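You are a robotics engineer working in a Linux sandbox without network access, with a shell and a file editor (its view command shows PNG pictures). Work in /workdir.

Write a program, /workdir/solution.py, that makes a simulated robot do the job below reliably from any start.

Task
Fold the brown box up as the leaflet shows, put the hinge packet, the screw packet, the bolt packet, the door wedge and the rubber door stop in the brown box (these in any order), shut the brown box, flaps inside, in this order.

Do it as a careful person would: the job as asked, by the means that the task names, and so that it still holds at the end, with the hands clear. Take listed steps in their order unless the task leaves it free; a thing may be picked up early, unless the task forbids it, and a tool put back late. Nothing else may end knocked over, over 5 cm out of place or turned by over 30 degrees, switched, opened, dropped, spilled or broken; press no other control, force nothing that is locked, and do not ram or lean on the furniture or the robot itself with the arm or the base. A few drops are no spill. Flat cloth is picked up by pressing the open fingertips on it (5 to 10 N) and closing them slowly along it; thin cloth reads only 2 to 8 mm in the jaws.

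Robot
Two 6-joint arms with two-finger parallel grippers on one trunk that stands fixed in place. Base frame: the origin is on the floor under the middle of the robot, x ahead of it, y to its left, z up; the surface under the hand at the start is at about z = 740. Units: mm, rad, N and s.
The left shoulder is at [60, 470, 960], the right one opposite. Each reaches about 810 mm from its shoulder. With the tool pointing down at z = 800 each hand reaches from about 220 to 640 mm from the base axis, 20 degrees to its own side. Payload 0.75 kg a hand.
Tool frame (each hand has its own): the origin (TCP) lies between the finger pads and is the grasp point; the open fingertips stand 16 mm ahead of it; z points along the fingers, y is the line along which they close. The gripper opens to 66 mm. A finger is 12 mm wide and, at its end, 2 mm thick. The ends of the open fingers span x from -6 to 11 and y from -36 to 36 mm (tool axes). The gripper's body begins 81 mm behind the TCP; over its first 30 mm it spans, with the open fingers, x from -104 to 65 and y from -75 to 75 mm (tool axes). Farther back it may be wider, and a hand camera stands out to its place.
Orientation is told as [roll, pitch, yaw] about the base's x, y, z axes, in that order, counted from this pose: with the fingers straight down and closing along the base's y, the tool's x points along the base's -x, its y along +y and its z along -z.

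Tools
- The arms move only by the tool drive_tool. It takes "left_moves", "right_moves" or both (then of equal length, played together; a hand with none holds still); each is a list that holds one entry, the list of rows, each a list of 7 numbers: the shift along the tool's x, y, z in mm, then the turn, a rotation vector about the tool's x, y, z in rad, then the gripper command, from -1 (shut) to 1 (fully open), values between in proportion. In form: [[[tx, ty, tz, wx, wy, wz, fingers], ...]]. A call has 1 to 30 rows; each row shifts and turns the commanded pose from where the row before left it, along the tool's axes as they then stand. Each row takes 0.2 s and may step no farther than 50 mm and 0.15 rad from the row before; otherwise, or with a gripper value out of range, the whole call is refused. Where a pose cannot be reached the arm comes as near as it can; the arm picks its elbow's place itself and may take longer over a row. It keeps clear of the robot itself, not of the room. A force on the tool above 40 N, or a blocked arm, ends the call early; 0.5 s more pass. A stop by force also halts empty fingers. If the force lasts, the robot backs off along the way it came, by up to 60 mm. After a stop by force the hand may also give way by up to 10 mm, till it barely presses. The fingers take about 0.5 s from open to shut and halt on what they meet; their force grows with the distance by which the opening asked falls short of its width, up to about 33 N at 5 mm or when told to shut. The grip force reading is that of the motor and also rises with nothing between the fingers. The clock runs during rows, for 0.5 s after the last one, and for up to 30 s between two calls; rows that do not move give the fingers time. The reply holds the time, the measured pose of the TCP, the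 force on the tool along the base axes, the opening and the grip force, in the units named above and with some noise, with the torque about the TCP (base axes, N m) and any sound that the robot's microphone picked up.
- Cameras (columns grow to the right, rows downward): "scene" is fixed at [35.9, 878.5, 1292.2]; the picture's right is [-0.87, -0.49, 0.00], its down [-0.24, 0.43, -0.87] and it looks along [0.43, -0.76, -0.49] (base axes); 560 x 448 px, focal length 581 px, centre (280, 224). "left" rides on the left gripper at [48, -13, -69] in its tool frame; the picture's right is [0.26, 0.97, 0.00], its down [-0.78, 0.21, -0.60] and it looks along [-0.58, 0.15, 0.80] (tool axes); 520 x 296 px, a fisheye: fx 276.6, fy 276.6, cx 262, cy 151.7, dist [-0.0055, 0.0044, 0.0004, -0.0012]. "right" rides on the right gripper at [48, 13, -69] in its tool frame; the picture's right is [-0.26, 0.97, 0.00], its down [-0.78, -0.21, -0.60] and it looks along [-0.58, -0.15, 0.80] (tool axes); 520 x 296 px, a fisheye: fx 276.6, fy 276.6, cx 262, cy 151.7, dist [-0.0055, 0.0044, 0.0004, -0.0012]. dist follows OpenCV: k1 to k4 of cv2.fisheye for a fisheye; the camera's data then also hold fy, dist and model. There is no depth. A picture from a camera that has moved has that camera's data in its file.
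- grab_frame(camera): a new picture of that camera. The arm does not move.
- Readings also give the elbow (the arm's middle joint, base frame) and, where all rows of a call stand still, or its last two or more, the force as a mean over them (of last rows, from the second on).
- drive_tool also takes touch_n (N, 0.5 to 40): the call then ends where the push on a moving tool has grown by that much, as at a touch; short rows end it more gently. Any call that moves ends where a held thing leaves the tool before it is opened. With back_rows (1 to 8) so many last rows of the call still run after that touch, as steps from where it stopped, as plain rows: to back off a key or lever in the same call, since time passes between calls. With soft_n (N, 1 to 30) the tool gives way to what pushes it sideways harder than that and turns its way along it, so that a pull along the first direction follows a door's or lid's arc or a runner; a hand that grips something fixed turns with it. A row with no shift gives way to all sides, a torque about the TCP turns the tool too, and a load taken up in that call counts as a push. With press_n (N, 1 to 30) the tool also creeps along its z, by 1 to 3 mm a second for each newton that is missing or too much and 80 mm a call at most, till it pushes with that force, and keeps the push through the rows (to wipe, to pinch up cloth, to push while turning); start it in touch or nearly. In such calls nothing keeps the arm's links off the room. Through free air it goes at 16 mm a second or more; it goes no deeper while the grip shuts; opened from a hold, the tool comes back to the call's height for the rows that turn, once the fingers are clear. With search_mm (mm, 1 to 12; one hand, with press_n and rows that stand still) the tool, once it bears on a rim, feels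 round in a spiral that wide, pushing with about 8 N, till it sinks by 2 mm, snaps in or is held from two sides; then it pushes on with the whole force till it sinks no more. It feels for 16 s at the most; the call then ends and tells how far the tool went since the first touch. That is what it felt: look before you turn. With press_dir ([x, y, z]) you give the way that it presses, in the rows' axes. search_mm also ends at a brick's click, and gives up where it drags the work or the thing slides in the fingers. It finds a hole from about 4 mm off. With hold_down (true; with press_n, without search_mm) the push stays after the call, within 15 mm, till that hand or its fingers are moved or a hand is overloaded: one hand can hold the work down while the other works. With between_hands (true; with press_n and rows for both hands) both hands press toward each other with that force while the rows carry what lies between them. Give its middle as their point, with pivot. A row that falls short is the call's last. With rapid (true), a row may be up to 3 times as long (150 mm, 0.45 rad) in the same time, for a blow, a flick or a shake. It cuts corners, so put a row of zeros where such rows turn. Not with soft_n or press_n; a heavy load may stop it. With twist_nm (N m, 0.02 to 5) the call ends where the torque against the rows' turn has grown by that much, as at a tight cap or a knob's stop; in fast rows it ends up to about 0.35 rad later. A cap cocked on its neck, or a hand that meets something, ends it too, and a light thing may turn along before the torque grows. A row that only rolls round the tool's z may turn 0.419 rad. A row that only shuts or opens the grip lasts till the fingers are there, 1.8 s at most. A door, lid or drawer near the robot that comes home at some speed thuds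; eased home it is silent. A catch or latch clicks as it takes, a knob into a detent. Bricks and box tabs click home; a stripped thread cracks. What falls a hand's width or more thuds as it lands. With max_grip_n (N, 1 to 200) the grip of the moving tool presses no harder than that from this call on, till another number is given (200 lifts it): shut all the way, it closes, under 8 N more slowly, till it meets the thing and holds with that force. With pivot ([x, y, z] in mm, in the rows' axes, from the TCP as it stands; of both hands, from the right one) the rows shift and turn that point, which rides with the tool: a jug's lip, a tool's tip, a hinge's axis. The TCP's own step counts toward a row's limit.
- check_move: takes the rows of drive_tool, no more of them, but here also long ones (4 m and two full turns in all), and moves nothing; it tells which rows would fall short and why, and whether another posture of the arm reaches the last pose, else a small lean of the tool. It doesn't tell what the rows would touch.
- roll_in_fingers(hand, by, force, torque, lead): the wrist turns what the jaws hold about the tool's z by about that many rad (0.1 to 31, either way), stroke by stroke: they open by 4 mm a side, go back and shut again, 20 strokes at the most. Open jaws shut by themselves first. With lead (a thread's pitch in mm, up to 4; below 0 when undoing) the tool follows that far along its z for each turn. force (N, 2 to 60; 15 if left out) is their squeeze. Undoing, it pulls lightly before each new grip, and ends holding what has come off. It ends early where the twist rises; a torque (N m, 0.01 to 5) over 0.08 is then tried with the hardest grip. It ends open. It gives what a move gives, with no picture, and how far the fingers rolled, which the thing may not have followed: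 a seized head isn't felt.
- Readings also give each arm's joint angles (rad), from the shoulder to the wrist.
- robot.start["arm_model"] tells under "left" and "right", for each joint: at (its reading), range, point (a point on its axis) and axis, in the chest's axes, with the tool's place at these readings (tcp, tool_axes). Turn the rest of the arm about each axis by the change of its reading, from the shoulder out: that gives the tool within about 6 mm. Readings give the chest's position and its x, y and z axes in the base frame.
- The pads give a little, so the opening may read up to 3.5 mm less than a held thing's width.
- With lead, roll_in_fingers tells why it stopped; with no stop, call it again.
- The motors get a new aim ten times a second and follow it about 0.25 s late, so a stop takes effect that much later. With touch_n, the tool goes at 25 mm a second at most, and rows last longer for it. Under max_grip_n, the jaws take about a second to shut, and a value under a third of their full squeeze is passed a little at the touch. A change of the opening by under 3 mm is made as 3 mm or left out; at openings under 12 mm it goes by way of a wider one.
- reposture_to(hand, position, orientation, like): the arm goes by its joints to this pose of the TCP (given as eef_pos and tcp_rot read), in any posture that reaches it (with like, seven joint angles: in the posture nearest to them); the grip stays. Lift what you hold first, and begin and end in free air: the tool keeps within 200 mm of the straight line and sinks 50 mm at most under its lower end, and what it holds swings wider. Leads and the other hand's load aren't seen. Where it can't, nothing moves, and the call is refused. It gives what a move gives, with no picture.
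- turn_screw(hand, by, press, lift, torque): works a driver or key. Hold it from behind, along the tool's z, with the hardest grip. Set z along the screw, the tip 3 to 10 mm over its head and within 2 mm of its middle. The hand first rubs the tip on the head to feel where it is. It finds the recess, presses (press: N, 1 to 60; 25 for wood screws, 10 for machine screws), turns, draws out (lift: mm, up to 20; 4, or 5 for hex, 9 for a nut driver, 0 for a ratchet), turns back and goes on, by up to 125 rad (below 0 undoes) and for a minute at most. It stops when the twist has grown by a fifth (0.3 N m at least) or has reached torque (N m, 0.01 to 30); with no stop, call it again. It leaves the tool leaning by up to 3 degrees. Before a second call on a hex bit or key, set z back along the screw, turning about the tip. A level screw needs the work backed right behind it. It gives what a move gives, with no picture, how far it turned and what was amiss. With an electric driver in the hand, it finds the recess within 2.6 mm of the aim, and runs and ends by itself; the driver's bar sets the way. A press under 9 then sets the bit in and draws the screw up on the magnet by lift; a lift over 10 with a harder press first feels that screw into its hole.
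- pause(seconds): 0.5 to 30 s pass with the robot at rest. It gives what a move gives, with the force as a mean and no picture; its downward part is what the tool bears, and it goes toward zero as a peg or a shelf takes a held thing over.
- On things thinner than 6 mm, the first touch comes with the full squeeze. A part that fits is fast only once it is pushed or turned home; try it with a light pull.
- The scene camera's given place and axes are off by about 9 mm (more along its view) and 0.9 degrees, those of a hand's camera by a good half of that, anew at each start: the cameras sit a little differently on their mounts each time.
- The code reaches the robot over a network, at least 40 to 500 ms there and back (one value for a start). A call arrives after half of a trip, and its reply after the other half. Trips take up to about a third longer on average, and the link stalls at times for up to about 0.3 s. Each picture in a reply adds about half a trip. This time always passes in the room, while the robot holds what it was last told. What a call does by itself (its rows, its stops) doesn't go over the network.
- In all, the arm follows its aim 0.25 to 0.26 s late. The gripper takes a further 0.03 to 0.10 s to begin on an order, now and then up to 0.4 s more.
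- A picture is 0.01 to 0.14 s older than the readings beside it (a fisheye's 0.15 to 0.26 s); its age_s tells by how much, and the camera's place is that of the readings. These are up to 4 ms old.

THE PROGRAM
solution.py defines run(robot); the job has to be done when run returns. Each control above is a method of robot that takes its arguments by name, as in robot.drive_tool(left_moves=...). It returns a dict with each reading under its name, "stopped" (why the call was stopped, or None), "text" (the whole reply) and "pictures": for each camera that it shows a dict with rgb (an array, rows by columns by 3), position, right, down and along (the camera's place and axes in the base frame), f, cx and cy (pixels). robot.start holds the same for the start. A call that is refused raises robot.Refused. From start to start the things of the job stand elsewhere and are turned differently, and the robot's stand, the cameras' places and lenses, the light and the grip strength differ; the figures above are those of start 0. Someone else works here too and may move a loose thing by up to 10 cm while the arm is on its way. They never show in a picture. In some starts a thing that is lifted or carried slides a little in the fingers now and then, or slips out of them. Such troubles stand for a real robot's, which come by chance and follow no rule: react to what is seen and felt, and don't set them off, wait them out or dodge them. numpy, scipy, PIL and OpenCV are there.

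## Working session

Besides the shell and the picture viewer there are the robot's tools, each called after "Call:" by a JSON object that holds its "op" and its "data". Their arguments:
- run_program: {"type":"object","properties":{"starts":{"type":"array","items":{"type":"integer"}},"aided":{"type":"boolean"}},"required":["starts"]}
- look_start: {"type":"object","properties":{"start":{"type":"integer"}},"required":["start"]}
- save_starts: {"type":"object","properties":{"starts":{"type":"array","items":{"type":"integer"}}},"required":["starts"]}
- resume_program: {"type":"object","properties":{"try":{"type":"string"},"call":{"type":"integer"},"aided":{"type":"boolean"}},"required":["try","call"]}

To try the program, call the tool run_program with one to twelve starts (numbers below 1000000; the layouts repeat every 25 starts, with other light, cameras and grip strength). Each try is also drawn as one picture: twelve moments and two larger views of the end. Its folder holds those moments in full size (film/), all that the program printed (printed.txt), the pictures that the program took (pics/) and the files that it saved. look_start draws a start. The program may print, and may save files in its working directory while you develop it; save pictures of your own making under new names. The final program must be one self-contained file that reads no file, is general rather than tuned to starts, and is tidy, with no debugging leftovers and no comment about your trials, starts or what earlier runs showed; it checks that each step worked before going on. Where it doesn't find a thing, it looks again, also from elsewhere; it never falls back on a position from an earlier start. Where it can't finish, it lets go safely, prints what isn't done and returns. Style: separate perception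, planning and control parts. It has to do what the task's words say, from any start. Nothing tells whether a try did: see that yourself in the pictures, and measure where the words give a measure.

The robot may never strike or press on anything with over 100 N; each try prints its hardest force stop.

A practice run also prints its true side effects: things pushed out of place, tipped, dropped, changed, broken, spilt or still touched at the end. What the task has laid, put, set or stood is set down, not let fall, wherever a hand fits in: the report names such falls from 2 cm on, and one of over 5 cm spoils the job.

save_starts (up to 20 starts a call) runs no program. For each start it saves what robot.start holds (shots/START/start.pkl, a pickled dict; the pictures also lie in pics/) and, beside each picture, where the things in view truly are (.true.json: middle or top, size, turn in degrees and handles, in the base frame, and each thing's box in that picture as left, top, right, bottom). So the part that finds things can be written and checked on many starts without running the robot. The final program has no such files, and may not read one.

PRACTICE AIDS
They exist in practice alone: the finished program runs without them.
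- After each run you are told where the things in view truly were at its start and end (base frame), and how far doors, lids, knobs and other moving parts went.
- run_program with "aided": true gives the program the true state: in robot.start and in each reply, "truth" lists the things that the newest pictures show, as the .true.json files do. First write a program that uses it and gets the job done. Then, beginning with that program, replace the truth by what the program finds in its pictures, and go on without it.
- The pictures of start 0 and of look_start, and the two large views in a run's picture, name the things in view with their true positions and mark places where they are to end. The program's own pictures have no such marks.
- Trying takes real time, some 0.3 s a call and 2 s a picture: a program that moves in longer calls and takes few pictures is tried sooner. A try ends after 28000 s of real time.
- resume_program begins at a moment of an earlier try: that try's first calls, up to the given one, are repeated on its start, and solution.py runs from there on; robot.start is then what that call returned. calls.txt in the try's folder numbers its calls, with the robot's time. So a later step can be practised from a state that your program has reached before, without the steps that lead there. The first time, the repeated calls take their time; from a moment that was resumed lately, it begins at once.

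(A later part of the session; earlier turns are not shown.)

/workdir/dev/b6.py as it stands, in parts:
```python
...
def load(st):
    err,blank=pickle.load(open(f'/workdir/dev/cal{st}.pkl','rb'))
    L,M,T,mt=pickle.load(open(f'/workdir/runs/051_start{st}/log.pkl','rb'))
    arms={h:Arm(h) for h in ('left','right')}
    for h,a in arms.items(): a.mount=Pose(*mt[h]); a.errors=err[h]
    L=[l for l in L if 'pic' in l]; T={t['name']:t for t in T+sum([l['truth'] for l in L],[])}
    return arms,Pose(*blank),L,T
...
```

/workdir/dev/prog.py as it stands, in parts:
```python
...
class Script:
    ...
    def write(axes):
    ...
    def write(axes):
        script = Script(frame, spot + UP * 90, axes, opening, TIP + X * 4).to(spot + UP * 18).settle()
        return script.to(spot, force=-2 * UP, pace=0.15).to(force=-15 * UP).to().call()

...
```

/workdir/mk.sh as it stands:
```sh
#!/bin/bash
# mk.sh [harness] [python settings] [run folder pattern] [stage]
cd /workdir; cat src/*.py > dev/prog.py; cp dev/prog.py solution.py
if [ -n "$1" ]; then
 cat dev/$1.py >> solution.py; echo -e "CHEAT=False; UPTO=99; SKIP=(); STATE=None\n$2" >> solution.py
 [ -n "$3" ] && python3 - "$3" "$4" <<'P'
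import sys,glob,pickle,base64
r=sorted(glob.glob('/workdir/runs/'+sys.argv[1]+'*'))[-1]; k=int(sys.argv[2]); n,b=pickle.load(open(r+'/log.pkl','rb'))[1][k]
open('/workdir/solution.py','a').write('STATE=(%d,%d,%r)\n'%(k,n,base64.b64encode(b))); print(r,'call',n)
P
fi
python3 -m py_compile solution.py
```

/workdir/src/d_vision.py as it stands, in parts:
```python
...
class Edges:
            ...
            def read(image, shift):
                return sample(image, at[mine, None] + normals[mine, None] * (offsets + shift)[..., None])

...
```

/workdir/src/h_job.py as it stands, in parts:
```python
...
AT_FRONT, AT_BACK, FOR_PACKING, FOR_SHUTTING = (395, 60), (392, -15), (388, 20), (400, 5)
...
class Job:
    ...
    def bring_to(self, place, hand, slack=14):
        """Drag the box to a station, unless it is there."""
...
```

```bash
cd /workdir && cat src/h_job.py
```

```text
# ======================================================================================
# The job
# ======================================================================================

# Where the box stands for each kind of work: x, and y toward the shoulder of the hand on its front wall's side.
AT_FRONT, AT_BACK, FOR_PACKING, FOR_SHUTTING = (395, 60), (392, -15), (388, 20), (400, 5)

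# Where each fitting goes, for a box whose lid points to the robot's right: x, y and the turn of its length.
PLACES = {'hinge packet': (58, -19, 90), 'bolt packet': (3, -19, 90), 'screw packet': (-52, -19, 90),
          'door wedge': (-28, 50, 0), 'rubber door stop': (52, 48, 0)}


class Job:
    """The steps of the task. Each looks at what it has done and tries again where that falls short."""

    def __init__(self, robot):
        self.rig = Rig(robot)
        self.box = None
        self.near = 1                   # the sign of the box's side that faces the robot
        self.holder = None              # the hand that holds the box still
        self.fittings = {}
        self.packed = set()

    @property
    def front(self):
        """The hand on the front wall's side."""
        return self.rig.hands[self.near < 0]

    @property
    def back(self):
        return self.rig.hands[self.near > 0]

    def other(self, hand):
        return self.rig.hands[hand is self.rig.left]

    def angle(self, hinge):
        return self.box.angles.get(hinge, 0.0)

    def expect(self, angles):
        self.box = Box(self.box.pose, {**self.box.angles, **angles})

    def station(self, place):
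        return Pose.on_table(place[0], place[1] * self.near, 90 + 90 * self.near)

    # ---- Moving about

    def safe_height(self):
        """Above which the fingertips clear the box."""
        return max(TABLE + 90, footprint(self.box)[:, 2].max() + 30) if self.box else TABLE + 90

    def rise(self, hand, height=None):
        lift = (height or self.safe_height()) - hand.script().last.point[2]
        if lift > 0:
            inward = unit((hand.arm.shoulder - hand.goal.point) * (1, 1, 0)) * max(0, hand.arm.stretch(tool_of(hand.goal)) - 550)
            hand.play(hand.script().by(UP * min(lift, 45)).by(UP * max(0, lift - 45) + inward))

    def park(self, hand):
        rest = vec(340, 400 * hand.arm.side, 970)
        if np.linalg.norm(hand.goal.point - rest) > 1:
            self.rise(hand)
            hand.play(Script(BASE, rest, DOWN).to().settle())

    def use(self, hand):
        """Get the other hand out of the way, unless it holds the box."""
        if self.other(hand) is not self.holder:
            self.park(self.other(hand))
        return hand

    def let_go(self, hand):
        """Open the fingers and back off along them."""
        script = hand.script()
        script.to(force=0 * UP, opening=max(36, hand.reading('width') + 8) if script.last.opening < 60 else OPEN, rows=3)
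        hand.play(script.by(UP * 8, pace=0.2).by(unit(UP - script.last.axes[:, 2]) * 60).call())
        hand.carrying = False
        if hand is self.holder:
            self.holder = None

    def release(self):
        if self.holder:
            self.let_go(self.holder)

    def hold(self, hand, script):
        self.use(hand)
        self.holder = hand
        hand.play(script)

    def recover(self):
        """After a mishap: both hands off the work and out of the way."""
        for hand in self.rig.hands:
            hand.queue = []
            if hand.tool.outward(TIP)[2] < self.safe_height():
                self.let_go(hand)
        self.holder = None
        for hand in self.rig.hands:
            self.park(hand)

    def until(self, done, act, tries, what):
        """Repeat an action till its aim is reached."""
        for _ in range(tries):
            if done():
                return
            try:
                act()
            except Trouble as trouble:
                print(f'{what}: {trouble}')
                self.recover()
        if not done():
            raise Trouble(what + ' did not succeed')

    # ---- Seeing the box

    def view(self, hand, frame, target, axes, distance, both_rolls=True):
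        self.use(hand)
        hand.play(plan_look(hand.arm, frame, vec(*target), axes, distance, hand.joints[5] / 2, both_rolls))
        return hand.view()

    def look(self, hand, target, closing=X, doubts=(), along=-UP):
        """Find the box and the angles in doubt; look from farther off if it is not where it should be."""
        doubts = dict(doubts)
        for distance, shift in ((280, 24), (360, 48), (420, 130)):
            view = self.view(hand, self.box.pose, target, tool_axes(along, closing), distance)
            fit = locate_box(view, self.box, doubts, shift)
            if fit.support > 0.7 and fit.count > 25:
                self.box = fit.box
                return
            closing = np.cross(UP, closing)
        raise Trouble('the box is not to be seen')

    def calibrate(self):
        """Find the blank, and by looking at it from many sides how both arms misread their poses."""
        self.rig.together({hand: Script(BASE, (340, 400 * hand.arm.side, 970), DOWN) for hand in self.rig.hands})
        calibration = Calibration([hand.arm for hand in self.rig.hands])
        for hand in self.rig.hands:
            for x, y in ((350, 30), (400, 120), (400, -60)):
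                view = self.view(hand, BASE, (x, y * hand.arm.side, TABLE), DOWN, 400)
                fit = track_flat_blank(view, calibration.blank, 56) if calibration.blank else None
                if not fit or fit.support < 0.75:
                    fit = find_flat_blank(view)
                if fit.support > 0.75 and fit.count > 60:
                    calibration.add(view, fit)
                    break
            else:
                raise Trouble('the flat box is not to be seen')
            for count, script in enumerate(plan_calibration(hand.arm, calibration.blank, 8)):
                hand.adopt()
                hand.play(script)
                view = hand.view()
                fit = track_flat_blank(view, calibration.blank, 42 if count < 4 else 21)
                if fit.support > 0.75 and fit.count > 35:
                    calibration.add(view, fit)
            calibration.add_fingertips(hand.arm)
            hand.adopt()
        self.box = Box(calibration.blank, {})
        self.near = 1 if abs(self.box.pose.yaw) > 90 else -1

    # ---- Folding

    def bring_to(self, place, hand, slack=14):
        """Drag the box to a station, unless it is there."""
        station = self.station(place)
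        for _ in range(3):
            off = station.inverse().then(self.box.pose)
            if abs(off.origin[0]) < slack and abs(off.origin[1]) < 1.5 * slack and abs(off.yaw) < slack / 2:
                return
            self.release()
            try:
                dragger, script = hand, plan_drag(hand.arm, self.box, station)
            except OutOfReach:
                dragger, script = self.other(hand), plan_drag(self.other(hand).arm, self.box, station)
            self.use(dragger).play(script)
            self.box = Box(station, self.box.angles)
            self.look(hand, (0, -30 if hand is self.front else 110, 0))

    def crease(self, hand, hinge, along, peak):
        """One stroke on a flap that lies on the table or leans over it."""
        flap, angle = flap_of(hinge, along), self.angle(hinge)
        script, bend = plan_crease(hand.arm, self.box.pose, flap, max(0, angle), peak)
        self.use(hand).play(script)
        rest = max(angle, rest_after(bend))
        self.expect({hinge: rest})
        self.look(hand, flap.hinge - flap.outward * 40, flap.outward, {hinge: (max(0, angle - 10), rest + 15)})

    def crease_first_side(self):
        """Work on whichever side can be reached where the blank lies."""
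        for side in sorted((self.near, -self.near), key=lambda side: -round(self.angle(sided('side', side)) / 10)):
            for hand, along in ((self.front, -35), (self.back, 35), (self.front, -60), (self.back, 60)):
                try:
                    return self.crease(hand, sided('side', side), along, 160)
                except OutOfReach:
                    continue
        raise OutOfReach('no side of the blank can be reached')

    def raise_sides(self):
        sides = [sided('side', side) for side in (self.near, -self.near)]

        def crease(name):
            self.bring_to(AT_FRONT, self.front)
            self.crease(self.front, name, -35, 160)

        def overbend(name):
            if not self.holder:
                self.bring_to(AT_FRONT, self.front)
                self.hold(self.back, plan_hold(self.back.arm, self.box.pose, 150, Y * 0.4))
                self.look(self.front, (0, -40, 0))
            self.front.play(plan_overbend(self.front.arm, self.box.pose, flap_of(name, -30), self.angle(name)))
            self.expect({name: 87})
            self.look(self.front, (0, -40, 0), doubts={name: (70, 100)})

        self.until(lambda: max(map(self.angle, sides)) > 62, self.crease_first_side, 9, 'raising a side')
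        for name in sides:
            self.until(lambda: self.angle(name) > 62, lambda: crease(name), 8, 'raising the ' + name)
        for name in sides:
            self.until(lambda: self.angle(name) > 85, lambda: overbend(name), 4, 'squaring the ' + name)
        self.release()

    def fold_ears(self, end):
        """The two ears at the back (1) or at the front (-1)."""
        hand, place = (self.back, AT_BACK) if end > 0 else (self.front, AT_FRONT)
        helper = self.other(hand)

        def fold(side, name):
            if not self.holder:
                self.bring_to(place, hand)
                self.hold(helper, plan_hold(helper.arm, self.box.pose, -35 if end > 0 else 150, -Y * 0.4 * end))
                self.look(hand, (0, 80 * end, 10))
            hand.play(plan_ear(hand.arm, self.box, side, end, 168))
            self.expect({name: 88})
            self.look(hand, (0, 80 * end, 10), doubts={name: (0, 115)})

        for side in (self.near, -self.near):
            name = sided('back ear' if end > 0 else 'front ear', side)
            self.until(lambda: self.angle(name) > 78, lambda: fold(side, name), 4, 'folding the ' + name)
        self.release()

    def roll_front_wall(self):
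        hand, helper = self.front, self.back

        def folds():
            return self.angle('wall top') + self.angle('inner wall')

        def crease():
            self.bring_to(AT_FRONT, hand)
            script, bend = plan_crease(hand.arm, self.box.pose, flap_of('wall top', 0), max(0, folds() * 0.95), 130, 38)
            self.use(hand).play(script)
            self.expect({'wall top': 7, 'inner wall': 8})
            self.look(hand, (0, -120, 0), X, {'inner wall': (-8, 40)})

        def roll():
            self.bring_to(AT_FRONT, hand)
            self.hold(helper, plan_hold(helper.arm, self.box.pose, 35, Y * 0.6, 36))
            self.look(hand, (0, -130, 0))
            hand.play(plan_roll(hand.arm, self.box.pose, folds()))
            self.release()
            self.expect({'front wall': 90, 'wall top': 90, 'inner wall': 90})
            self.look(hand, (0, -50, 20), doubts={'front wall': (80, 95)})

        def seat():
            self.use(hand).play(plan_seat_tabs(hand.arm, self.box.pose))
            self.look(hand, (0, -50, 20))

        self.until(lambda: folds() > 19, crease, 5, 'creasing the top of the front wall')
        self.until(lambda: self.angle('front wall') > 80, roll, 1, 'rolling the front wall')
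        self.until(lambda: self.rig.clicks >= 2, seat, 3, 'seating the tabs')

    def fold_lid_flaps(self):
        def crease(name, along, peak):
            self.bring_to(AT_BACK, self.back)
            self.crease(self.back, name, along, peak)

        for name, along, peak, least in ((sided('lid wing', self.near), 24, 175, 89),
                                         (sided('lid wing', -self.near), 34, 175, 89), ('lid flap', 0, 128, 58)):
            self.until(lambda: self.angle(name) > least, lambda: crease(name, along, peak), 9, 'folding the ' + name)

    def steady(self):
        self.hold(self.front, plan_steady(self.front.arm, self.box, self.near))

    def look_at_lid(self, hand, doubts=()):
        self.rise(hand, TABLE + 200)
        self.look(hand, (0, 60, 40), X, doubts)

    def raise_back_wall(self):
        def lift():
            self.bring_to(FOR_SHUTTING, self.front)
            self.steady()
            self.look(self.back, (0, 190, 0))
            self.back.play(plan_break_back_wall(self.back.arm, self.box, self.near))
            self.expect({'back wall': 28})
            self.look(self.back, (0, 170, 40), doubts={'back wall': (0, 50), 'lid': (-5, 10)})

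        def stand_up():
            if not self.holder:
                self.steady()
            self.rise(self.back)
            script = push_lid(plan_raise_lid(self.back.arm, self.box, 96).call(), 96, 40, 0)
            self.back.play(script.by(Y * 50).by(UP * 110))
            self.release()
            self.expect({'back wall': 46})
            self.look_at_lid(self.front, {'back wall': (25, 70), 'lid': (-5, 20)})

        self.until(lambda: self.angle('back wall') > 17, lift, 4, 'lifting the lid')
        self.until(lambda: self.angle('back wall') > 36, stand_up, 3, 'raising the back wall')

    def shut(self):
        front, back = self.front, self.back

        def attempt():
            self.bring_to(FOR_SHUTTING, front, 20)
            self.steady()
            self.rise(back)
            back.play(plan_raise_lid(back.arm, self.box, 135))
            self.release()
            front.play(Script(self.box.pose, (0, -150, 130), from_the_front(45)))
            back.play(push_lid(back.script(self.box.pose), 135, 157, 3))
            self.holder = back
            self.expect({'back wall': 89, 'lid': 67})
            fit = locate_box(front.view(), self.box, {'lid': (55, 75), 'lid flap': (50, 90)}, 18)
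            if fit.support > 0.6:
                self.box = fit.box
            front.play(plan_tuck(front.arm, self.box))
            lid = self.angle('lid')
            self.rig.together({front: follow_flap(front.script(self.box.pose), self.box, lid, lid + 12),
                               back: push_lid(back.script(self.box.pose), 157, 169, 4)})
            front.play(front.script(self.box.pose).by((0, -12, 4), force=0 * UP, pace=0.3).by((0, -50, 40)))
            script = push_lid(back.script(self.box.pose), 169, 181, 8).to(rows=2).call()
            back.play(script.to(force=0 * UP).by(UP * 20, pace=0.15).by(UP * 80))
            self.holder = None
            self.expect({'back wall': 89, 'lid': 90, 'lid flap': 88})
            self.look(front, (0, -40, 40), X, {'lid': (30, 95)}, back_ray(-50))

        self.until(lambda: self.angle('lid') > 85, attempt, 1, 'shutting the lid')

    # ---- The fittings

    def hand_for(self, fitting):
        return min(self.rig.hands, key=lambda hand: np.linalg.norm(fitting.pose.origin - hand.arm.shoulder))

    def survey(self, names):
        """Look over the table till the named fittings are found."""
        missing = set(names)
        for name in names:
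            self.fittings.pop(name, None)
        for x, y, closing in ((430, 400, X), (330, 400, Y), (560, 330, Y), (450, 280, -X), (450, 520, X), (540, 80, Y), (330, 100, Y)):
            for hand in self.rig.hands:
                if any((name in PACKETS) == (hand is self.rig.left) for name in missing) or (missing and y < 300):
                    self.rise(hand)
                    view = self.view(hand, BASE, (x, y * hand.arm.side, TABLE), tool_axes(-UP, closing), 380)
                    for name in list(missing):
                        fitting = find_fitting(view, name)
                        if fitting:
                            self.fittings[name] = fitting
                            missing.remove(name)
        if missing:
            raise Trouble('not to be seen: ' + ', '.join(sorted(missing)))

    def examine(self, name):
        """Take a close look at a fitting, and look for it anew if it has gone."""
        for _ in range(3):
            if name not in self.fittings:
                self.survey([name])
            known = self.fittings.pop(name)
            hand = self.hand_for(known)
            for distance in (170, 300):
                self.rise(hand)
                view = self.view(hand, BASE, known.pose.origin + UP * 10, tool_axes(-UP, known.pose.axes[:, 1]), distance)
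                fitting = find_fitting(view, name, known.pose.origin[2])
                if fitting:
                    self.fittings[name] = fitting
                    if np.linalg.norm(fitting.pose.origin - known.pose.origin) < 40:
                        return fitting
                    break
        raise Trouble(f'the {name} is not to be seen from close by')

    def others(self, name):
        return [fitting.corners for fitting in self.fittings.values() if fitting.name != name]

    def transfer(self, name, targets, height):
        """Pick a fitting up and set it down in one of the target poses."""
        fitting = self.examine(name)
        hand = self.hand_for(fitting)
        try:
            pick, place, target, width = plan_transfer(hand.arm, fitting, targets(fitting), self.others(name), height)
        except OutOfReach:
            return self.draw_near(hand, fitting)
        hand.play(pick)
        if hand.miss[2] > 7:
            raise Trouble('a finger has landed on something')
        hand.play(hand.script().grip())
        if abs(hand.reading('width') - width + 2) > 6:
            raise Trouble(f'the {name} is not in the fingers')
        hand.carrying = True
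        self.rise(hand, TABLE + height + 4)
        hand.play(place)
        if hand.reading('width') < width - 9:
            raise Slipped(f'the {name} is no longer in the fingers')
        if hand.miss[2] > 7:
            raise Trouble(f'the {name} has landed on something')
        hand.carrying = False
        hand.play(hand.script().to(opening=min(OPEN, width + 9), rows=3).by(UP * 25, pace=0.4).by(UP * 50))
        self.fittings[name] = fitting._replace(pose=target)
        return True

    def draw_near(self, hand, fitting):
        """Slide a fitting that cannot be taken where it lies toward the middle of the hand's reach."""
        way = unit((vec(400, 430 * hand.arm.side, 0) - fitting.pose.origin) * (1, 1, 0))
        obstacles = self.others(fitting.name) + [footprint(self.box)]
        shifts = [turn(UP, angle) @ way * length for length in (110, 70) for angle in (0, 20, -20, 40, -40)]

        def room(shift):
            swept = np.vstack([fitting.corners + shift / 3, fitting.corners + shift])
            return min(20, *(gap(swept, obstacle) for obstacle in obstacles))

        shift = max(shifts, key=room)
        hand.play(plan_draw(hand.arm, fitting, shift))
        self.fittings[fitting.name] = fitting._replace(pose=Pose(fitting.pose.origin + shift, fitting.pose.axes))

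    def work_zone(self):
        flat = [self.box.pose] + [self.station(place) for place in (AT_FRONT, AT_BACK)]
        return np.vstack([*(footprint(Box(pose, {})) for pose in flat), self.station(AT_FRONT).outward([(-20, -215, 0), (20, -215, 0)])])

    def clear_table(self):
        """Move the fittings that lie where the blank and the hands will be."""
        zone = self.work_zone()

        def parking(fitting):
            side = self.hand_for(fitting).arm.side
            spots = [Pose.on_table(x, y * side, yaw) for x in range(300, 541, 20) for y in range(320, 541, 20)
                     for yaw in ((90, -90) if fitting.name in PACKETS else (0, 180))]

            def cost(spot):
                corners = fitting._replace(pose=spot).corners
                room = min(gap(corners, zone) - 10, *(gap(corners, other) for other in self.others(fitting.name)))
                return 30 * max(0, 40 - room) + np.linalg.norm(spot.origin - fitting.pose.origin)

            return sorted(spots, key=cost)[:2]

        self.survey(list(STANCES))
        for name in sorted(STANCES, key=lambda name: -gap(self.fittings[name].corners, zone)):
            self.until(lambda: name in self.fittings and gap(self.fittings[name].corners, zone) > 28,
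                       lambda: self.transfer(name, parking, 40), 5, f'moving the {name} aside')
        self.look(self.front, (0, 0, 0))

    def pack(self):
        def targets(fitting):
            x, y, yaw = PLACES[fitting.name]
            return [self.box.pose.then(Pose(vec(x * self.near, y, 2 * CARD), turn(UP, yaw + flip))) for flip in (0, 180)]

        def put(name):
            hand = self.hand_for(self.fittings[name])
            self.bring_to(FOR_PACKING, self.front, 20)
            if self.transfer(name, targets, 62 if hand is self.front else self.safe_height() - TABLE - 15):
                self.packed.add(name)

        for name in PLACES:
            self.until(lambda: name in self.packed, lambda: put(name), 5, f'packing the {name}')

    def steps(self):
        return [('find the box', self.calibrate),
                ('make room for folding', self.clear_table),
                ('raise the sides', self.raise_sides),
                ('fold the back ears in', lambda: self.fold_ears(1)),
                ('fold the front ears in', lambda: self.fold_ears(-1)),
                ('roll the front wall', self.roll_front_wall),
                ('fold the wings and the flap of the lid', self.fold_lid_flaps),
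                ('raise the back wall and the lid', self.raise_back_wall),
                ('put the fittings in the box', self.pack),
                ('shut the box', self.shut)]


def run(robot):
    job = Job(robot)
    steps = job.steps()
    try:
        while steps:
            steps[0][1]()
            steps.pop(0)
    except (Trouble, robot.Refused) as trouble:
        print(f'Stopped: {trouble}. Not done: ' + '; '.join(name for name, _ in steps))
    job.recover()
```

```bash
cd /workdir && cat dev/h3.py dev/b9.py dev/dbg.py; cat pp.sh show.py
```

```text
# ---------------- dev harness
import pickle as _pk, base64 as _b64, time as _time, traceback as _tb, zlib as _zl
np.set_printoptions(precision=1,suppress=True,linewidth=200)
_S=dict(n=0,log=[],states={},T={},last=None,rows=0)
def _short(n): return ''.join(w[0] for w in n.split()).replace('lf','fl') if ' ' in n else n
def _truebox(things):
    A=[];B=[];ang={};yaw=None
    for t in things:
        n=t['name'].replace('brown box ','')
        if t['name']=='brown box': A.append((0,0));B.append(t['centre'][:2]); yaw=t['yaw']; tilt=t['tilt']
        if n in PANELS and 'now' in t: ang[n]=t['now']
    return (Pose.on_table(*B[0],yaw) if B else None),ang
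class _Robot:
    def __init__(s,r): s.r=r; s.start=r.start; s.Refused=r.Refused
    def drive_tool(s,**k):
        r=s.r.drive_tool(**k); _S['n']+=1; _S['rows']+=len((k.get('left_moves') or k['right_moves'])[0]); _S['t']=r['t']
        if r['stopped'] or r.get('heard'): print('   !',_S['n'],str(r['stopped'])[:110],r.get('heard'))
        if r.get('truth'): _S['truth']=r['truth']
        _S['log'].append(('d',_S['n'],{a:b for a,b in r.items() if a not in('pictures','text','truth')}))
        return r
    def grab_frame(s,**k):
        r=s.r.grab_frame(**k); _S['n']+=1; _S['truth']=r.get('truth') or []; return r
    def __getattr__(s,a):
        _S['n']+=1; return getattr(s.r,a)
_loc=locate_box
def locate_box(view,box,doubts,shift):
    t=_time.process_time(); f=_loc(view,box,doubts,shift); tb,ang=_truebox(_S['truth']); e=''
    if tb: d=tb.origin[:2]-f.box.pose.origin[:2]; e='d%s %.0f'%(d.round(),wrap(tb.yaw-f.box.pose.yaw))
    A=' '.join('%s%s %.0f/%s'%('*'*(n in doubts),_short(n),f.box.angles.get(n,0),'%.0f'%ang[n] if n in ang else '?') for n in NAMES if n in doubts or (n in ang and abs(ang[n]-f.box.angles.get(n,0))>3.5))
    print(_S['n'],view.arm.name[0],'%.0f,%.0f,%.0f'%(*f.box.pose.origin[:2],f.box.pose.yaw),e,'s%.2f/%d'%(f.support,f.count),A)
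    _S['log'].append(('l',_S['n'],dict(pic=view.lens,arm=view.arm.name,errors=view.arm.errors.copy(),mount=tuple(view.arm.mount),box=(tuple(box.pose),box.angles),doubts=doubts,shift=shift,truth=_S['truth'],fit=(tuple(f.box.pose),f.box.angles))))
    if CHEAT and tb:
        bad={n:ang[n] for n in ang if abs(ang[n]-f.box.angles.get(n,0))>7}
        if bad: f=f._replace(box=Box(f.box.pose,{**f.box.angles,**bad}))
        if np.linalg.norm(d)>14: f=f._replace(box=Box(tb,f.box.angles))
        f=f._replace(support=1,count=99)
    return f
_ff=find_fitting
def find_fitting(view,name,floor=TABLE):
    f=_ff(view,name,floor); T={t['name']:t for t in _S['truth']}.get(name)
    if f: print(_S['n'],name[:6],'%.0f,%.0f,%.0f'%(*f.pose.origin[:2],f.pose.yaw),*((T['centre'][:2]-f.pose.origin[:2],round((T['yaw']-f.pose.yaw+90)%180-90)) if T else ()),'' if f.stance is STANCES[name][0] else 'SIDE',round(DEBUG[-1],2))
    _S['log'].append(('f',_S['n'],dict(pic=view.lens,arm=view.arm.name,errors=view.arm.errors.copy(),mount=tuple(view.arm.mount),name=name,floor=floor,truth=_S['truth'])))
    return f
def _plain(x):
    if isinstance(x,Fitting): return ('F',x.name,[s is x.stance for s in STANCES[x.name]].index(True),tuple(x.pose))
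    return x
def _dump(job):
    return _pk.dumps(dict(box=job.box and (tuple(job.box.pose),job.box.angles),near=job.near,holder=job.holder and job.holder.name,fit={k:_plain(v) for k,v in job.fittings.items()},packed=job.packed,clicks=job.rig.clicks,
      reply={k:v for k,v in job.rig.reply.items() if k not in('pictures','truth')},
      hands={h.name:(h.arm.errors,tuple(h.arm.mount),tuple(h.command),tuple(h.goal),h.lead) for h in job.rig.hands}))
def _load(robot,b):
    d=_pk.loads(b); robot.start={**robot.start,**d['reply']}
    class R: start={**robot.start,'pictures':{h:dict(position=[0,0,0],right=X,down=Y,along=UP) for h in('left','right')}}
    job=Job(R); job.rig.robot=robot
    job.box=d['box'] and Box(Pose(*d['box'][0]),d['box'][1]); job.near=d['near']; job.holder=d['holder'] and getattr(job.rig,d['holder']); job.packed=d['packed']; job.rig.clicks=d['clicks']
    job.fittings={k:Fitting(k,STANCES[k][v[2]],Pose(*v[3])) for k,v in d['fit'].items()}
    for h in job.rig.hands:
        e,m,c,g,l=d['hands'][h.name]; h.arm.errors=e; h.arm.mount=Pose(*m); h.command=Pose(*c); h.goal=Goal(*g); h.lead=l
    return job
def run(robot):
    robot=_Robot(robot); t0=_time.time()
    if STATE: job=_load(robot,_b64.b64decode(STATE[2])); k0=STATE[0]; _S['n']=STATE[1]
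    else: job=Job(robot); k0=0
    try:
        for k,(name,step) in list(enumerate(job.steps()))[k0:UPTO]:
            _S['states'][k]=(_S['n'],_dump(job)); print('==',k,name,'call',_S['n'],'t',_S.get('t'),'real',round(_time.time()-t0),'cpu',round(_time.process_time()))
            if k not in SKIP: step()
        _S['states'][k+1]=(_S['n'],_dump(job))
        job.recover()
        print('== end call',_S['n'],'t',_S.get('t'),'real',round(_time.time()-t0),'cpu',round(_time.process_time()),'rows',_S['rows'])
    except Exception as e:
        print('FAILED',_S['n'],repr(e)); print(''.join(_tb.format_tb(e.__traceback__)[-3:]) if not isinstance(e,Trouble) else '')
        for c in ('scene','left','right'): robot.grab_frame(camera=c)
    _pk.dump((_S['log'],_S['states']),open('log.pkl','wb'))
    print('\n'*2000)
from dbg import *
import json
arms={h:Arm(h) for h in ('left','right')}
mt=pickle.load(open('/workdir/runs/051_start12/log.pkl','rb'))[3]
for h in arms: arms[h].mount=Pose(*mt[h])
def t(f,*a):
    try: r=f(*a)
    except OutOfReach: return 'NO'
    s=r[0] if isinstance(r,tuple) else r; p=joint_path(a[0],s); z=s.goals[0].axes[:,2]
    return '%.0f°q6[%.0f,%.0f]n%d'%(np.degrees(np.arccos(-z[2])),*np.degrees([p[:,5].min(),p[:,5].max()]),len(p))
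if __name__=='__main__':
  for near in (1,-1):
    F,B=(arms['left'],arms['right'])[::near]; S=lambda p,dx=0,dy=0:Pose.on_table(p[0]+dx,(p[1]+dy)*near,90+90*near)
    A={'right side':87,'left side':87}
    for dx,dy in ((0,0),(13,0),(-13,0)) if near>0 else ((0,0),):
        t0=time.time(); P1,P2,P3=S(AT_FRONT,dx,dy),S(AT_BACK,dx,dy),S(FOR_SHUTTING,dx,dy); print('near',near,dx)
        for s in (near,-near):
            print(' side',[t(plan_crease,F,P1,flap_of(sided('side',s),-35),a,160) for a in (0,15,37)],t(plan_overbend,F,P1,flap_of(sided('side',s),-30),72),'ears',t(plan_ear,F,Box(P1,A),s,-1,168),t(plan_ear,B,Box(P2,A),s,1,168))
            print(' wing',[t(plan_crease,B,P2,flap_of(sided('lid wing',s),30),a,175) for a in (0,15,37,72)])
        print(' hold',t(plan_hold,B,P1,150,Y*.4),t(plan_hold,F,P2,-35,-Y*.4),t(plan_hold,B,P1,35,Y*.6),'top',t(plan_crease,F,P1,flap_of('wall top',0),0,130,38),'roll',t(plan_roll,F,P1,24),t(plan_seat_tabs,F,P1),'flap',t(plan_crease,B,P2,flap_of('lid flap',0),36,128))
        A2={**A,'right lid wing':95,'left lid wing':95,'lid flap':68,'back wall':0}
        print(' drag',t(plan_drag,F,Box(P1,A),P2),t(plan_drag,B,Box(P1,A),P2),'lid',t(plan_steady,F,Box(P3,A2),near),t(plan_break_back_wall,B,Box(P3,A2),near),t(plan_raise_lid,B,Box(P3,{**A2,'back wall':28}),181),t(plan_tuck,F,Box(P3,{**A2,'back wall':89,'lid':67})),round(time.time()-t0,1))
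from prog import *
import prog,pickle,glob,sys,time
sys.path.insert(0,'/workdir'); from mont import mont
np.set_printoptions(precision=2,suppress=True,linewidth=200)
def draw(view,box,txt='',sc=1.):
    im=view.lens['rgb'][:,:,::-1].copy(); im=cv2.resize(im,None,fx=sc,fy=sc,interpolation=cv2.INTER_CUBIC)
    if box is not None:
        e=Edges(view,box)
        if len(e.chosen):
            at,n=e.in_picture(box); s=e.support(box)
            for p,k,v in zip(at,e.kind,s): cv2.circle(im,tuple(np.round(((p+.5)*sc-.5)*16).astype(int)),16,[(0,255,0),(255,255,0),(255,0,0)][k] if v>.5 else (0,0,255),-1,cv2.LINE_AA,4)
    cv2.putText(im,txt,(5,int(285*sc)),0,.5,(0,255,255),1,cv2.LINE_AA); return im
def show(ims,cols=3): cv2.imwrite('/workdir/v/a.png',mont(ims,cols))
def truebox(things):
    A=[];B=[];ang={}
    for t in things:
        n=t['name'].replace('brown box ','')
        if t['name']=='brown box': A.append((0,0));B.append(t['centre'][:2]); yaw=t['yaw']
        if n in PANELS and 'now' in t: ang[n]=t['now']
    for t in things:
        n=t['name'].replace('brown box ','')
        if n in ang and 'ear' not in n:
            p=PANELS[n]; ch=[];k=p.parent
            while k!='base': ch.append(k); k=PANELS[k].parent
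            if all(k in ang for k in ch): A.append(Shape(ang).places[p.parent].outward(p.hinge)[:2]); B.append(t['pivot'][:2])
    if not A: return None,ang
    A=np.array(A,float);B=np.array(B,float);a=A-A.mean(0);b=B-B.mean(0)
    th=np.degrees(np.arctan2(np.sum(a[:,0]*b[:,1]-a[:,1]*b[:,0]),np.sum(a*b))) if len(A)>2 else (yaw if 'yaw' in dir() else None)
    if th is None: return None,ang
    return Pose.on_table(*(B.mean(0)-turn(UP,th)[:2,:2]@A.mean(0)),th),ang
#!/bin/bash
r=$(ls -d /workdir/runs/${1:-*}* | tail -1); grep -v '^$' $r/printed.txt | sed "s/'//g; s/  */ /g; s/\.0\([,]\|\]\)/\1/g; s/right/R/g; s/left/L/g; s/front/f/g; s/back/b/g; s/ ear/e/g; s/ wall//g" | cut -c1-${2:-220}
import sys,glob,os
from mont import *
# show.py [run] [first:last] [cols] [scale]
runs=sorted(glob.glob('/workdir/runs/*')); R=runs[-1] if len(sys.argv)<2 or sys.argv[1]=='-' else [r for r in runs if sys.argv[1] in r][-1]
fs=sorted(glob.glob(R+'/pics/*.png'),key=lambda f:(int(os.path.basename(f).split('_')[0]),f))
if len(sys.argv)>2: fs=eval('fs['+sys.argv[2]+']') if ':' in sys.argv[2] else [f for f in fs if any(k in os.path.basename(f) for k in sys.argv[2].split(','))]
cols=int(sys.argv[3]) if len(sys.argv)>3 else 4; sc=float(sys.argv[4]) if len(sys.argv)>4 else 1
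ims=[]
for f in fs:
    im=cv2.imread(f)
    if 'scene' in f: im=im[120:416,20:540] if not os.environ.get('FULL') else im
    else: im=im[::-1,::-1]
    im=cv2.resize(((im/255.)**.8*255).astype(np.uint8),None,fx=sc,fy=sc,interpolation=cv2.INTER_CUBIC if sc>1 else cv2.INTER_AREA); cv2.putText(im,os.path.basename(f)[:-4],(5,18),0,.55,(0,255,255),2); ims.append(im)
cv2.imwrite('/workdir/v/a.png',mont(ims,cols)); print(R,len(fs))
```

```bash
cd /workdir && python3 - <<'P'
import re
p='src/h_job.py'; s=open(p).read()
s=s.replace("AT_FRONT, AT_BACK, FOR_PACKING, FOR_SHUTTING = (395, 60), (392, -15), (388, 20), (400, 5)","AT_FRONT, FOR_BACK_EARS, AT_BACK, FOR_PACKING, FOR_SHUTTING = (395, 60), (382, -25), (395, -25), (388, 20), (400, 5)")
s=s.replace("(self.back, AT_BACK) if end > 0","(self.back, FOR_BACK_EARS) if end > 0")
s=s.replace("def bring_to(self, place, hand, slack=14):","def bring_to(self, place, hand, slack=10):")
open(p,'w').write(s)
P
./mk.sh h3 "CHEAT=True"; cd dev; sed -i 's/t(plan_ear,B,Box(P2,A),s,1,168)/t(plan_ear,B,Box(S(FOR_BACK_EARS,dx,dy),A),s,1,168)/; s/(13,0),(-13,0)/(10,0),(-10,0)/' b9.py; OMP_NUM_THREADS=1 python3 b9.py
```

```text
near 1 0
 side ['1°q6[-49,-27]n30', '1°q6[-53,-28]n38', '1°q6[-53,-29]n60'] 0°q6[-38,-32]n40 ears 0°q6[-20,142]n51 0°q6[-17,147]n51
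 wing ['1°q6[-67,-44]n30', '1°q6[-71,-44]n38', '1°q6[-71,-45]n60', '1°q6[-71,-48]n76']
 side ['8°q6[124,145]n30', '8°q6[-55,4]n38', '8°q6[-55,13]n60'] 0°q6[-49,-44]n40 ears 0°q6[-56,118]n51 0°q6[-52,121]n51
 wing ['1°q6[-65,-32]n30', '1°q6[-65,30]n38', '1°q6[-65,39]n60', '1°q6[-64,41]n76']
 hold 22°q6[107,116]n13 22°q6[122,128]n13 31°q6[110,120]n13 top 1°q6[36,57]n38 roll 38°q6[-47,46]n83 0°q6[-45,-45]n19 flap 1°q6[23,58]n60
 drag 1°q6[-27,-23]n23 1°q6[-26,-22]n23 lid 45°q6[46,68]n14 24°q6[-92,-23]n42 45°q6[-47,34]n41 35°q6[89,93]n15 1.3
near 1 10
 side ['1°q6[-49,-29]n30', '1°q6[-53,-29]n38', '1°q6[-53,-30]n60'] 0°q6[-39,-33]n40 ears 0°q6[-21,141]n51 0°q6[-18,146]n51
 wing ['1°q6[-67,-46]n30', '1°q6[-71,-46]n38', '1°q6[-71,-47]n60', '1°q6[-71,-49]n76']
 side ['12°q6[-58,-41]n30', '12°q6[-58,4]n38', '12°q6[-58,16]n60'] 4°q6[-51,-47]n40 ears 0°q6[-57,117]n51 3°q6[-54,122]n51
 wing ['1°q6[-66,-35]n30', '1°q6[-66,27]n38', '1°q6[-65,36]n60', '1°q6[-64,39]n76']
 hold 22°q6[107,116]n13 22°q6[122,127]n13 31°q6[111,119]n13 top 1°q6[35,56]n38 roll 38°q6[-45,45]n83 0°q6[-46,-46]n19 flap 1°q6[23,57]n60
 drag 1°q6[-29,-24]n23 1°q6[-27,-23]n23 lid 45°q6[48,69]n14 24°q6[-91,-24]n42 45°q6[-45,34]n41 35°q6[89,94]n15 1.3
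near 1 -10
 side ['1°q6[-48,-26]n30', '1°q6[-53,-26]n38', '1°q6[-53,-27]n60'] 0°q6[-37,-30]n40 ears 0°q6[-19,143]n51 0°q6[-16,148]n51
 wing ['1°q6[-66,-43]n30', '1°q6[-71,-43]n38', '1°q6[-71,-44]n60', '1°q6[-71,-46]n76']
 side ['4°q6[127,150]n30', '8°q6[-55,7]n38', '4°q6[-52,11]n60'] 0°q6[-48,-43]n40 ears 0°q6[-56,119]n51 0°q6[-52,122]n51
 wing ['1°q6[-65,-30]n30', '1°q6[-65,33]n38', '1°q6[-64,42]n60', '1°q6[-63,44]n76']
 hold 22°q6[107,116]n13 22°q6[122,128]n13 31°q6[110,120]n13 top 1°q6[37,59]n38 roll 38°q6[-49,46]n83 0°q6[-44,-44]n19 flap 1°q6[24,59]n60
 drag 1°q6[-26,-22]n23 1°q6[-25,-21]n23 lid 45°q6[44,67]n14 24°q6[-92,-22]n42 45°q6[-48,34]n41 35°q6[89,93]n15 1.1
near -1 0
 side ['1°q6[-49,-27]n30', '1°q6[-53,-28]n38', '1°q6[-53,-29]n60'] 0°q6[-38,-32]n40 ears 0°q6[-20,142]n51 0°q6[-17,147]n51
 wing ['1°q6[-67,-44]n30', '1°q6[-71,-44]n38', '1°q6[-71,-45]n60', '1°q6[-71,-48]n76']
 side ['8°q6[124,145]n30', '8°q6[-55,4]n38', '8°q6[-55,13]n60'] 0°q6[-49,-44]n40 ears 0°q6[-56,118]n51 0°q6[-52,121]n51
 wing ['1°q6[-65,-32]n30', '1°q6[-65,30]n38', '1°q6[-65,39]n60', '1°q6[-64,41]n76']
 hold 22°q6[107,116]n13 22°q6[122,128]n13 31°q6[110,120]n13 top 1°q6[36,57]n38 roll 38°q6[-47,46]n83 0°q6[-45,-45]n19 flap 1°q6[23,58]n60
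 drag 1°q6[-27,-23]n23 1°q6[-26,-22]n23 lid 45°q6[46,68]n14 24°q6[-92,-23]n42 45°q6[-47,34]n41 35°q6[89,93]n15 1.4
```

Call:
{"op": "run_program", "data": {"starts": [12], "aided": true}}

```text
start 12: the program ran to its end; ended at 317 s after 147 calls; force stops 0; side effects: none; picture: runs/053_start12/film.png
truly, at the start (base frame, mm): brown box middle [431.0, 67.0, 741.0], turned -178.0 degrees; hinge packet middle [657.0, 339.0, 749.0], turned -101.0 degrees; brown box inside top [431.0, 65.0, 743.0], turned -178.0 degrees; screw packet middle [329.0, 320.0, 750.0], turned 136.0 degrees; bolt packet middle [414.0, 432.0, 749.0], turned 146.0 degrees; door wedge middle [525.0, -393.0, 750.0], turned -71.0 degrees; rubber door stop middle [370.0, -334.0, 750.0], turned -156.0 degrees; brown box right back ear middle [305.0, -43.0, 741.0], turned to 0.0 degrees (shut 90.0, open 0.0); brown box right lid wing middle [319.0, -147.0, 741.0], turned to 0.0 degrees (shut 90.0, open 0.0); brown box back wall middle [436.0, -38.0, 741.0], turned to -0.0 degrees (shut 90.0, open 0.0); brown box wall top middle [426.0, 200.0, 741.0], turned to -0.0 degrees (shut 90.0, open 0.0); brown box front wall middle [427.0, 173.0, 741.0], turned to -0.0 degrees (shut 90.0, open 0.0); brown box inner wall middle [425.0, 227.0, 741.0], turned to -0.0 degrees (shut 90.0, open 0.0); brown box lid middle [439.0, -139.0, 741.0], turned to 0.0 degrees (shut 90.0, open 0.0); brown box right front ear middle [297.0, 169.0, 741.0], turned to -0.0 degrees (shut 90.0, open 0.0); brown box right side middle [301.0, 62.0, 741.0], turned to 0.0 degrees (shut 90.0, open 0.0)
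truly, at the end (base frame, mm): brown box middle [384.0, 47.0, 742.0], turned -180.0 degrees; hinge packet middle [657.0, 339.0, 749.0], turned -101.0 degrees; brown box inside top [384.0, 45.0, 743.0], turned -180.0 degrees; screw packet middle [301.0, 339.0, 750.0], turned 91.0 degrees; bolt packet middle [414.0, 432.0, 749.0], turned 146.0 degrees; door wedge middle [517.0, -425.0, 750.0], turned 0.0 degrees; rubber door stop middle [358.0, -424.0, 750.0], turned -144.0 degrees; brown box lid flap middle [386.0, -255.0, 741.0], turned to 0.0 degrees (shut 90.0, open 0.0); brown box inner wall middle [383.0, 207.0, 742.0], turned to -0.0 degrees (shut 90.0, open 0.0); brown box wall top middle [384.0, 180.0, 742.0], turned to -0.0 degrees (shut 90.0, open 0.0); brown box right front ear middle [267.0, 154.0, 763.0], turned to 0.0 degrees (shut 90.0, open 0.0); brown box front wall middle [384.0, 153.0, 742.0], turned to 0.1 degrees (shut 90.0, open 0.0); brown box lid middle [385.0, -159.0, 741.0], turned to 0.0 degrees (shut 90.0, open 0.0); brown box right lid wing middle [265.0, -163.0, 742.0], turned to 0.3 degrees (shut 90.0, open 0.0); brown box left front ear middle [514.0, 155.0, 744.0], turned to 0.2 degrees (shut 90.0, open 0.0); brown box left lid wing middle [506.0, -162.0, 742.0], turned to 0.2 degrees (shut 90.0, open 0.0)
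truly, parts that move: brown box right back ear turns from 90 (shut) to 0 (open) degrees: 0 at the start, 0 to 0 on the way, 0 at the end; brown box right lid wing turns from 90 (shut) to 0 (open) degrees: 0 at the start, 0 to 0.3 on the way, 0.3 at the end; brown box back wall turns from 90 (shut) to 0 (open) degrees: -0 at the start, -0.3 to 0.1 on the way, -0 at the end; brown box wall top turns from 90 (shut) to 0 (open) degrees: -0 at the start, -0 to -0 on the way, -0 at the end; brown box front wall turns from 90 (shut) to 0 (open) degrees: -0 at the start, -0 to 0.2 on the way, 0.1 at the end; brown box inner wall turns from 90 (shut) to 0 (open) degrees: -0 at the start, -0 to -0 on the way, -0 at the end; brown box lid turns from 90 (shut) to 0 (open) degrees: 0 at the start, 0 to 0.2 on the way, 0 at the end; brown box right front ear turns from 90 (shut) to 0 (open) degrees: -0 at the start, -0 to -0 on the way, 0 at the end
 d[ 2. -2.] -1 s0.98/140 *ls 5/3
143 l 383,50,-179 d[ 1. -3.] -1 s0.98/140 *ls 6/5
raising the left side: the right hand finds no wall to drag the box by
raising the left side: the right hand finds no wall to drag the box by
raising the left side: the right hand finds no wall to drag the box by
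raising the left side: the right hand finds no wall to drag the box by
raising the left side: the right hand finds no wall to drag the box by
FAILED 144 Trouble('raising the left side did not succeed')
```

```bash
cd /workdir; grep -v '^$' $(ls -d runs/* | tail -1)/printed.txt | cut -c1-200
```

```text
== 0 find the box call 0 t None real 0 cpu 1
== 1 make room for folding call 40 t 96.2 real 200 cpu 34
43 bolt p 408,435,148 [ 5.8 -3.3] -2  0.38
43 screw  325,321,-44 [ 4.5 -0.6] 0  0.52
46 rubber 370,-332,12 [-0.3 -1.9] 12  0.4
46 door w 527,-386,-69 [-1.9 -7.3] -2  0.48
51 hinge  654,346,80 [ 2.5 -6.5] 0  0.36
53 screw  327,321,-44 [ 1.7 -1. ] 0  0.43
64 door w 527,-388,-70 [-1.7 -5.1] 0  0.26
74 rubber 369,-331,167 [ 1.2 -3.4] 37  0.54
85 l 431,70,-177 d[ 0. -3.] -1 s0.98/156 
== 2 raise the sides call 85 t 189.5 real 347 cpu 36
92 l 433,69,-177 d[ 0. -4.] -1 s0.98/183 *rs 9/5
   ! 97 stopped in row 2 (left hand): the held thing left the tool; the commanded pose is now the measured one None
100 l 441,68,-178 d[ 0. -5.] -0 s0.98/171 *rs 24/23
108 l 454,63,-179 d[ 2. -4.] -0 s0.97/172 *rs 41/36
117 l 458,63,-178 d[ 2. -6.] -1 s0.98/163 *rs 68/65
122 l 390,56,-180 d[ 1. -2.] -1 s0.96/153 
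129 l 388,55,-180 d[ 1. -3.] -0 s0.98/141 *ls 1/1
136 l 388,52,-180 d[ 2. -2.] -1 s0.98/140 *ls 5/3
143 l 383,50,-179 d[ 1. -3.] -1 s0.98/140 *ls 6/5
raising the left side: the right hand finds no wall to drag the box by
raising the left side: the right hand finds no wall to drag the box by
raising the left side: the right hand finds no wall to drag the box by
raising the left side: the right hand finds no wall to drag the box by
raising the left side: the right hand finds no wall to drag the box by
FAILED 144 Trouble('raising the left side did not succeed')
```

```bash
cd /workdir && ls runs/053*/pics | wc -l; ls -l --time-style=full-iso runs/053*/pics | head -20; head -30 runs/053*/calls.txt | cut -c1-200; ls -l --time-style=full-iso runs/053*/; python3 - <<'P'
import pickle
L,S=pickle.load(open('/workdir/runs/053_start12/log.pkl','rb'))
print([e for e in L if e[0]=='d'][50])
P
```

```text
80
total 9012
-rw-r--r-- 1 agent agent    272 1970-01-01 00:00:00.000000000 +0000 000_left.json
-rw-r--r-- 1 agent agent 214840 1970-01-01 00:00:00.000000000 +0000 000_left.png
-rw-r--r-- 1 agent agent    273 1970-01-01 00:00:00.000000000 +0000 000_right.json
-rw-r--r-- 1 agent agent 240681 1970-01-01 00:00:00.000000000 +0000 000_right.png
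-rw-r--r-- 1 agent agent    195 1970-01-01 00:00:00.000000000 +0000 000_scene.json
-rw-r--r-- 1 agent agent 321736 1970-01-01 00:00:00.000000000 +0000 000_scene.png
-rw-r--r-- 1 agent agent    271 1970-01-01 00:00:00.000000000 +0000 004_left.json
-rw-r--r-- 1 agent agent 211896 1970-01-01 00:00:00.000000000 +0000 004_left.png
-rw-r--r-- 1 agent agent    276 1970-01-01 00:00:00.000000000 +0000 008_left.json
-rw-r--r-- 1 agent agent 197936 1970-01-01 00:00:00.000000000 +0000 008_left.png
-rw-r--r-- 1 agent agent    277 1970-01-01 00:00:00.000000000 +0000 010_left.json
-rw-r--r-- 1 agent agent 205220 1970-01-01 00:00:00.000000000 +0000 010_left.png
-rw-r--r-- 1 agent agent    274 1970-01-01 00:00:00.000000000 +0000 013_left.json
-rw-r--r-- 1 agent agent 215012 1970-01-01 00:00:00.000000000 +0000 013_left.png
-rw-r--r-- 1 agent agent    271 1970-01-01 00:00:00.000000000 +0000 016_left.json
-rw-r--r-- 1 agent agent 209937 1970-01-01 00:00:00.000000000 +0000 016_left.png
-rw-r--r-- 1 agent agent    270 1970-01-01 00:00:00.000000000 +0000 018_left.json
-rw-r--r-- 1 agent agent 207110 1970-01-01 00:00:00.000000000 +0000 018_left.png
-rw-r--r-- 1 agent agent    272 1970-01-01 00:00:00.000000000 +0000 021_left.json
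1 2.5 s drive_tool
2 5.6 s drive_tool
3 5.8 s grab_frame
4 20.6 s drive_tool
5 21.6 s drive_tool
6 21.8 s grab_frame
7 25.6 s drive_tool
8 25.7 s grab_frame
9 29.2 s drive_tool
10 29.4 s grab_frame
11 34.0 s drive_tool
12 34.2 s grab_frame
13 37.3 s drive_tool
14 37.5 s grab_frame
15 40.0 s drive_tool
16 40.2 s grab_frame
17 44.2 s drive_tool
18 44.4 s grab_frame
19 47.5 s drive_tool
20 47.7 s grab_frame
21 54.4 s drive_tool
22 55.2 s drive_tool
23 58.3 s drive_tool
24 58.5 s grab_frame
25 65.7 s drive_tool
26 65.9 s grab_frame
27 69.6 s drive_tool
28 69.8 s grab_frame
29 74.1 s drive_tool
30 74.3 s grab_frame
total 8824
-rw-r--r-- 1 agent agent    3230 1970-01-01 00:00:00.000000000 +0000 calls.txt
drwxr-xr-x 2 agent agent    4096 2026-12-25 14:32:12.734624148 +0000 film
-rw-r--r-- 1 agent agent 1336899 1970-01-01 00:00:00.000000000 +0000 film.png
-rw-r--r-- 1 agent agent 7578711 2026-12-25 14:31:43.202623131 +0000 log.pkl
drwxr-xr-x 2 agent agent    4096 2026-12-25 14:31:43.156647440 +0000 pics
-rw-r--r-- 1 agent agent    3470 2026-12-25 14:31:43.202623131 +0000 printed.txt
-rw-r--r-- 1 agent agent   95790 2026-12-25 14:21:43.241342327 +0000 solution.py
('d', 76, {'stopped': None, 't': 171.9, 'left_eef_pos': [350.8, 398.6, 990.2], 'left_tcp_rot': [0.028, -0.047, -0.026], 'left_contact_force': [1.3, 0.2, -1.6], 'left_moment': [-0.03, -0.02, -0.05], 'left_width': 66.0, 'left_finger_force': 0.0, 'left_joint angles': [0.265, -0.19, 0.0, 2.018, -0.038, 1.276, 0.25], 'left_elbow': [61.8, 470.1, 1265.9], 'right_eef_pos': [366.0, -332.4, 757.2], 'right_tcp_rot': [0.003, 0.037, 1.649], 'right_contact_force': [0.2, 0.3, 1.9], 'right_moment': [-0.01, 0.05, 0.04], 'right_width': 66.0, 'right_finger_force': 0.0, 'right_joint angles': [0.443, 0.421, 0.0, 2.152, -0.061, 0.586, -1.155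], 'right_elbow': [220.0, -394.1, 1210.0], "right joints allow a turn about the tool's z of": [4.189, -1.92], 'chest position': [-0.0, -0.1, 960.0], 'chest axes': [[1.0, 0.0, 0.0], [0.0, 1.0, 0.0], [0.0, 0.0, 1.0]]})
```

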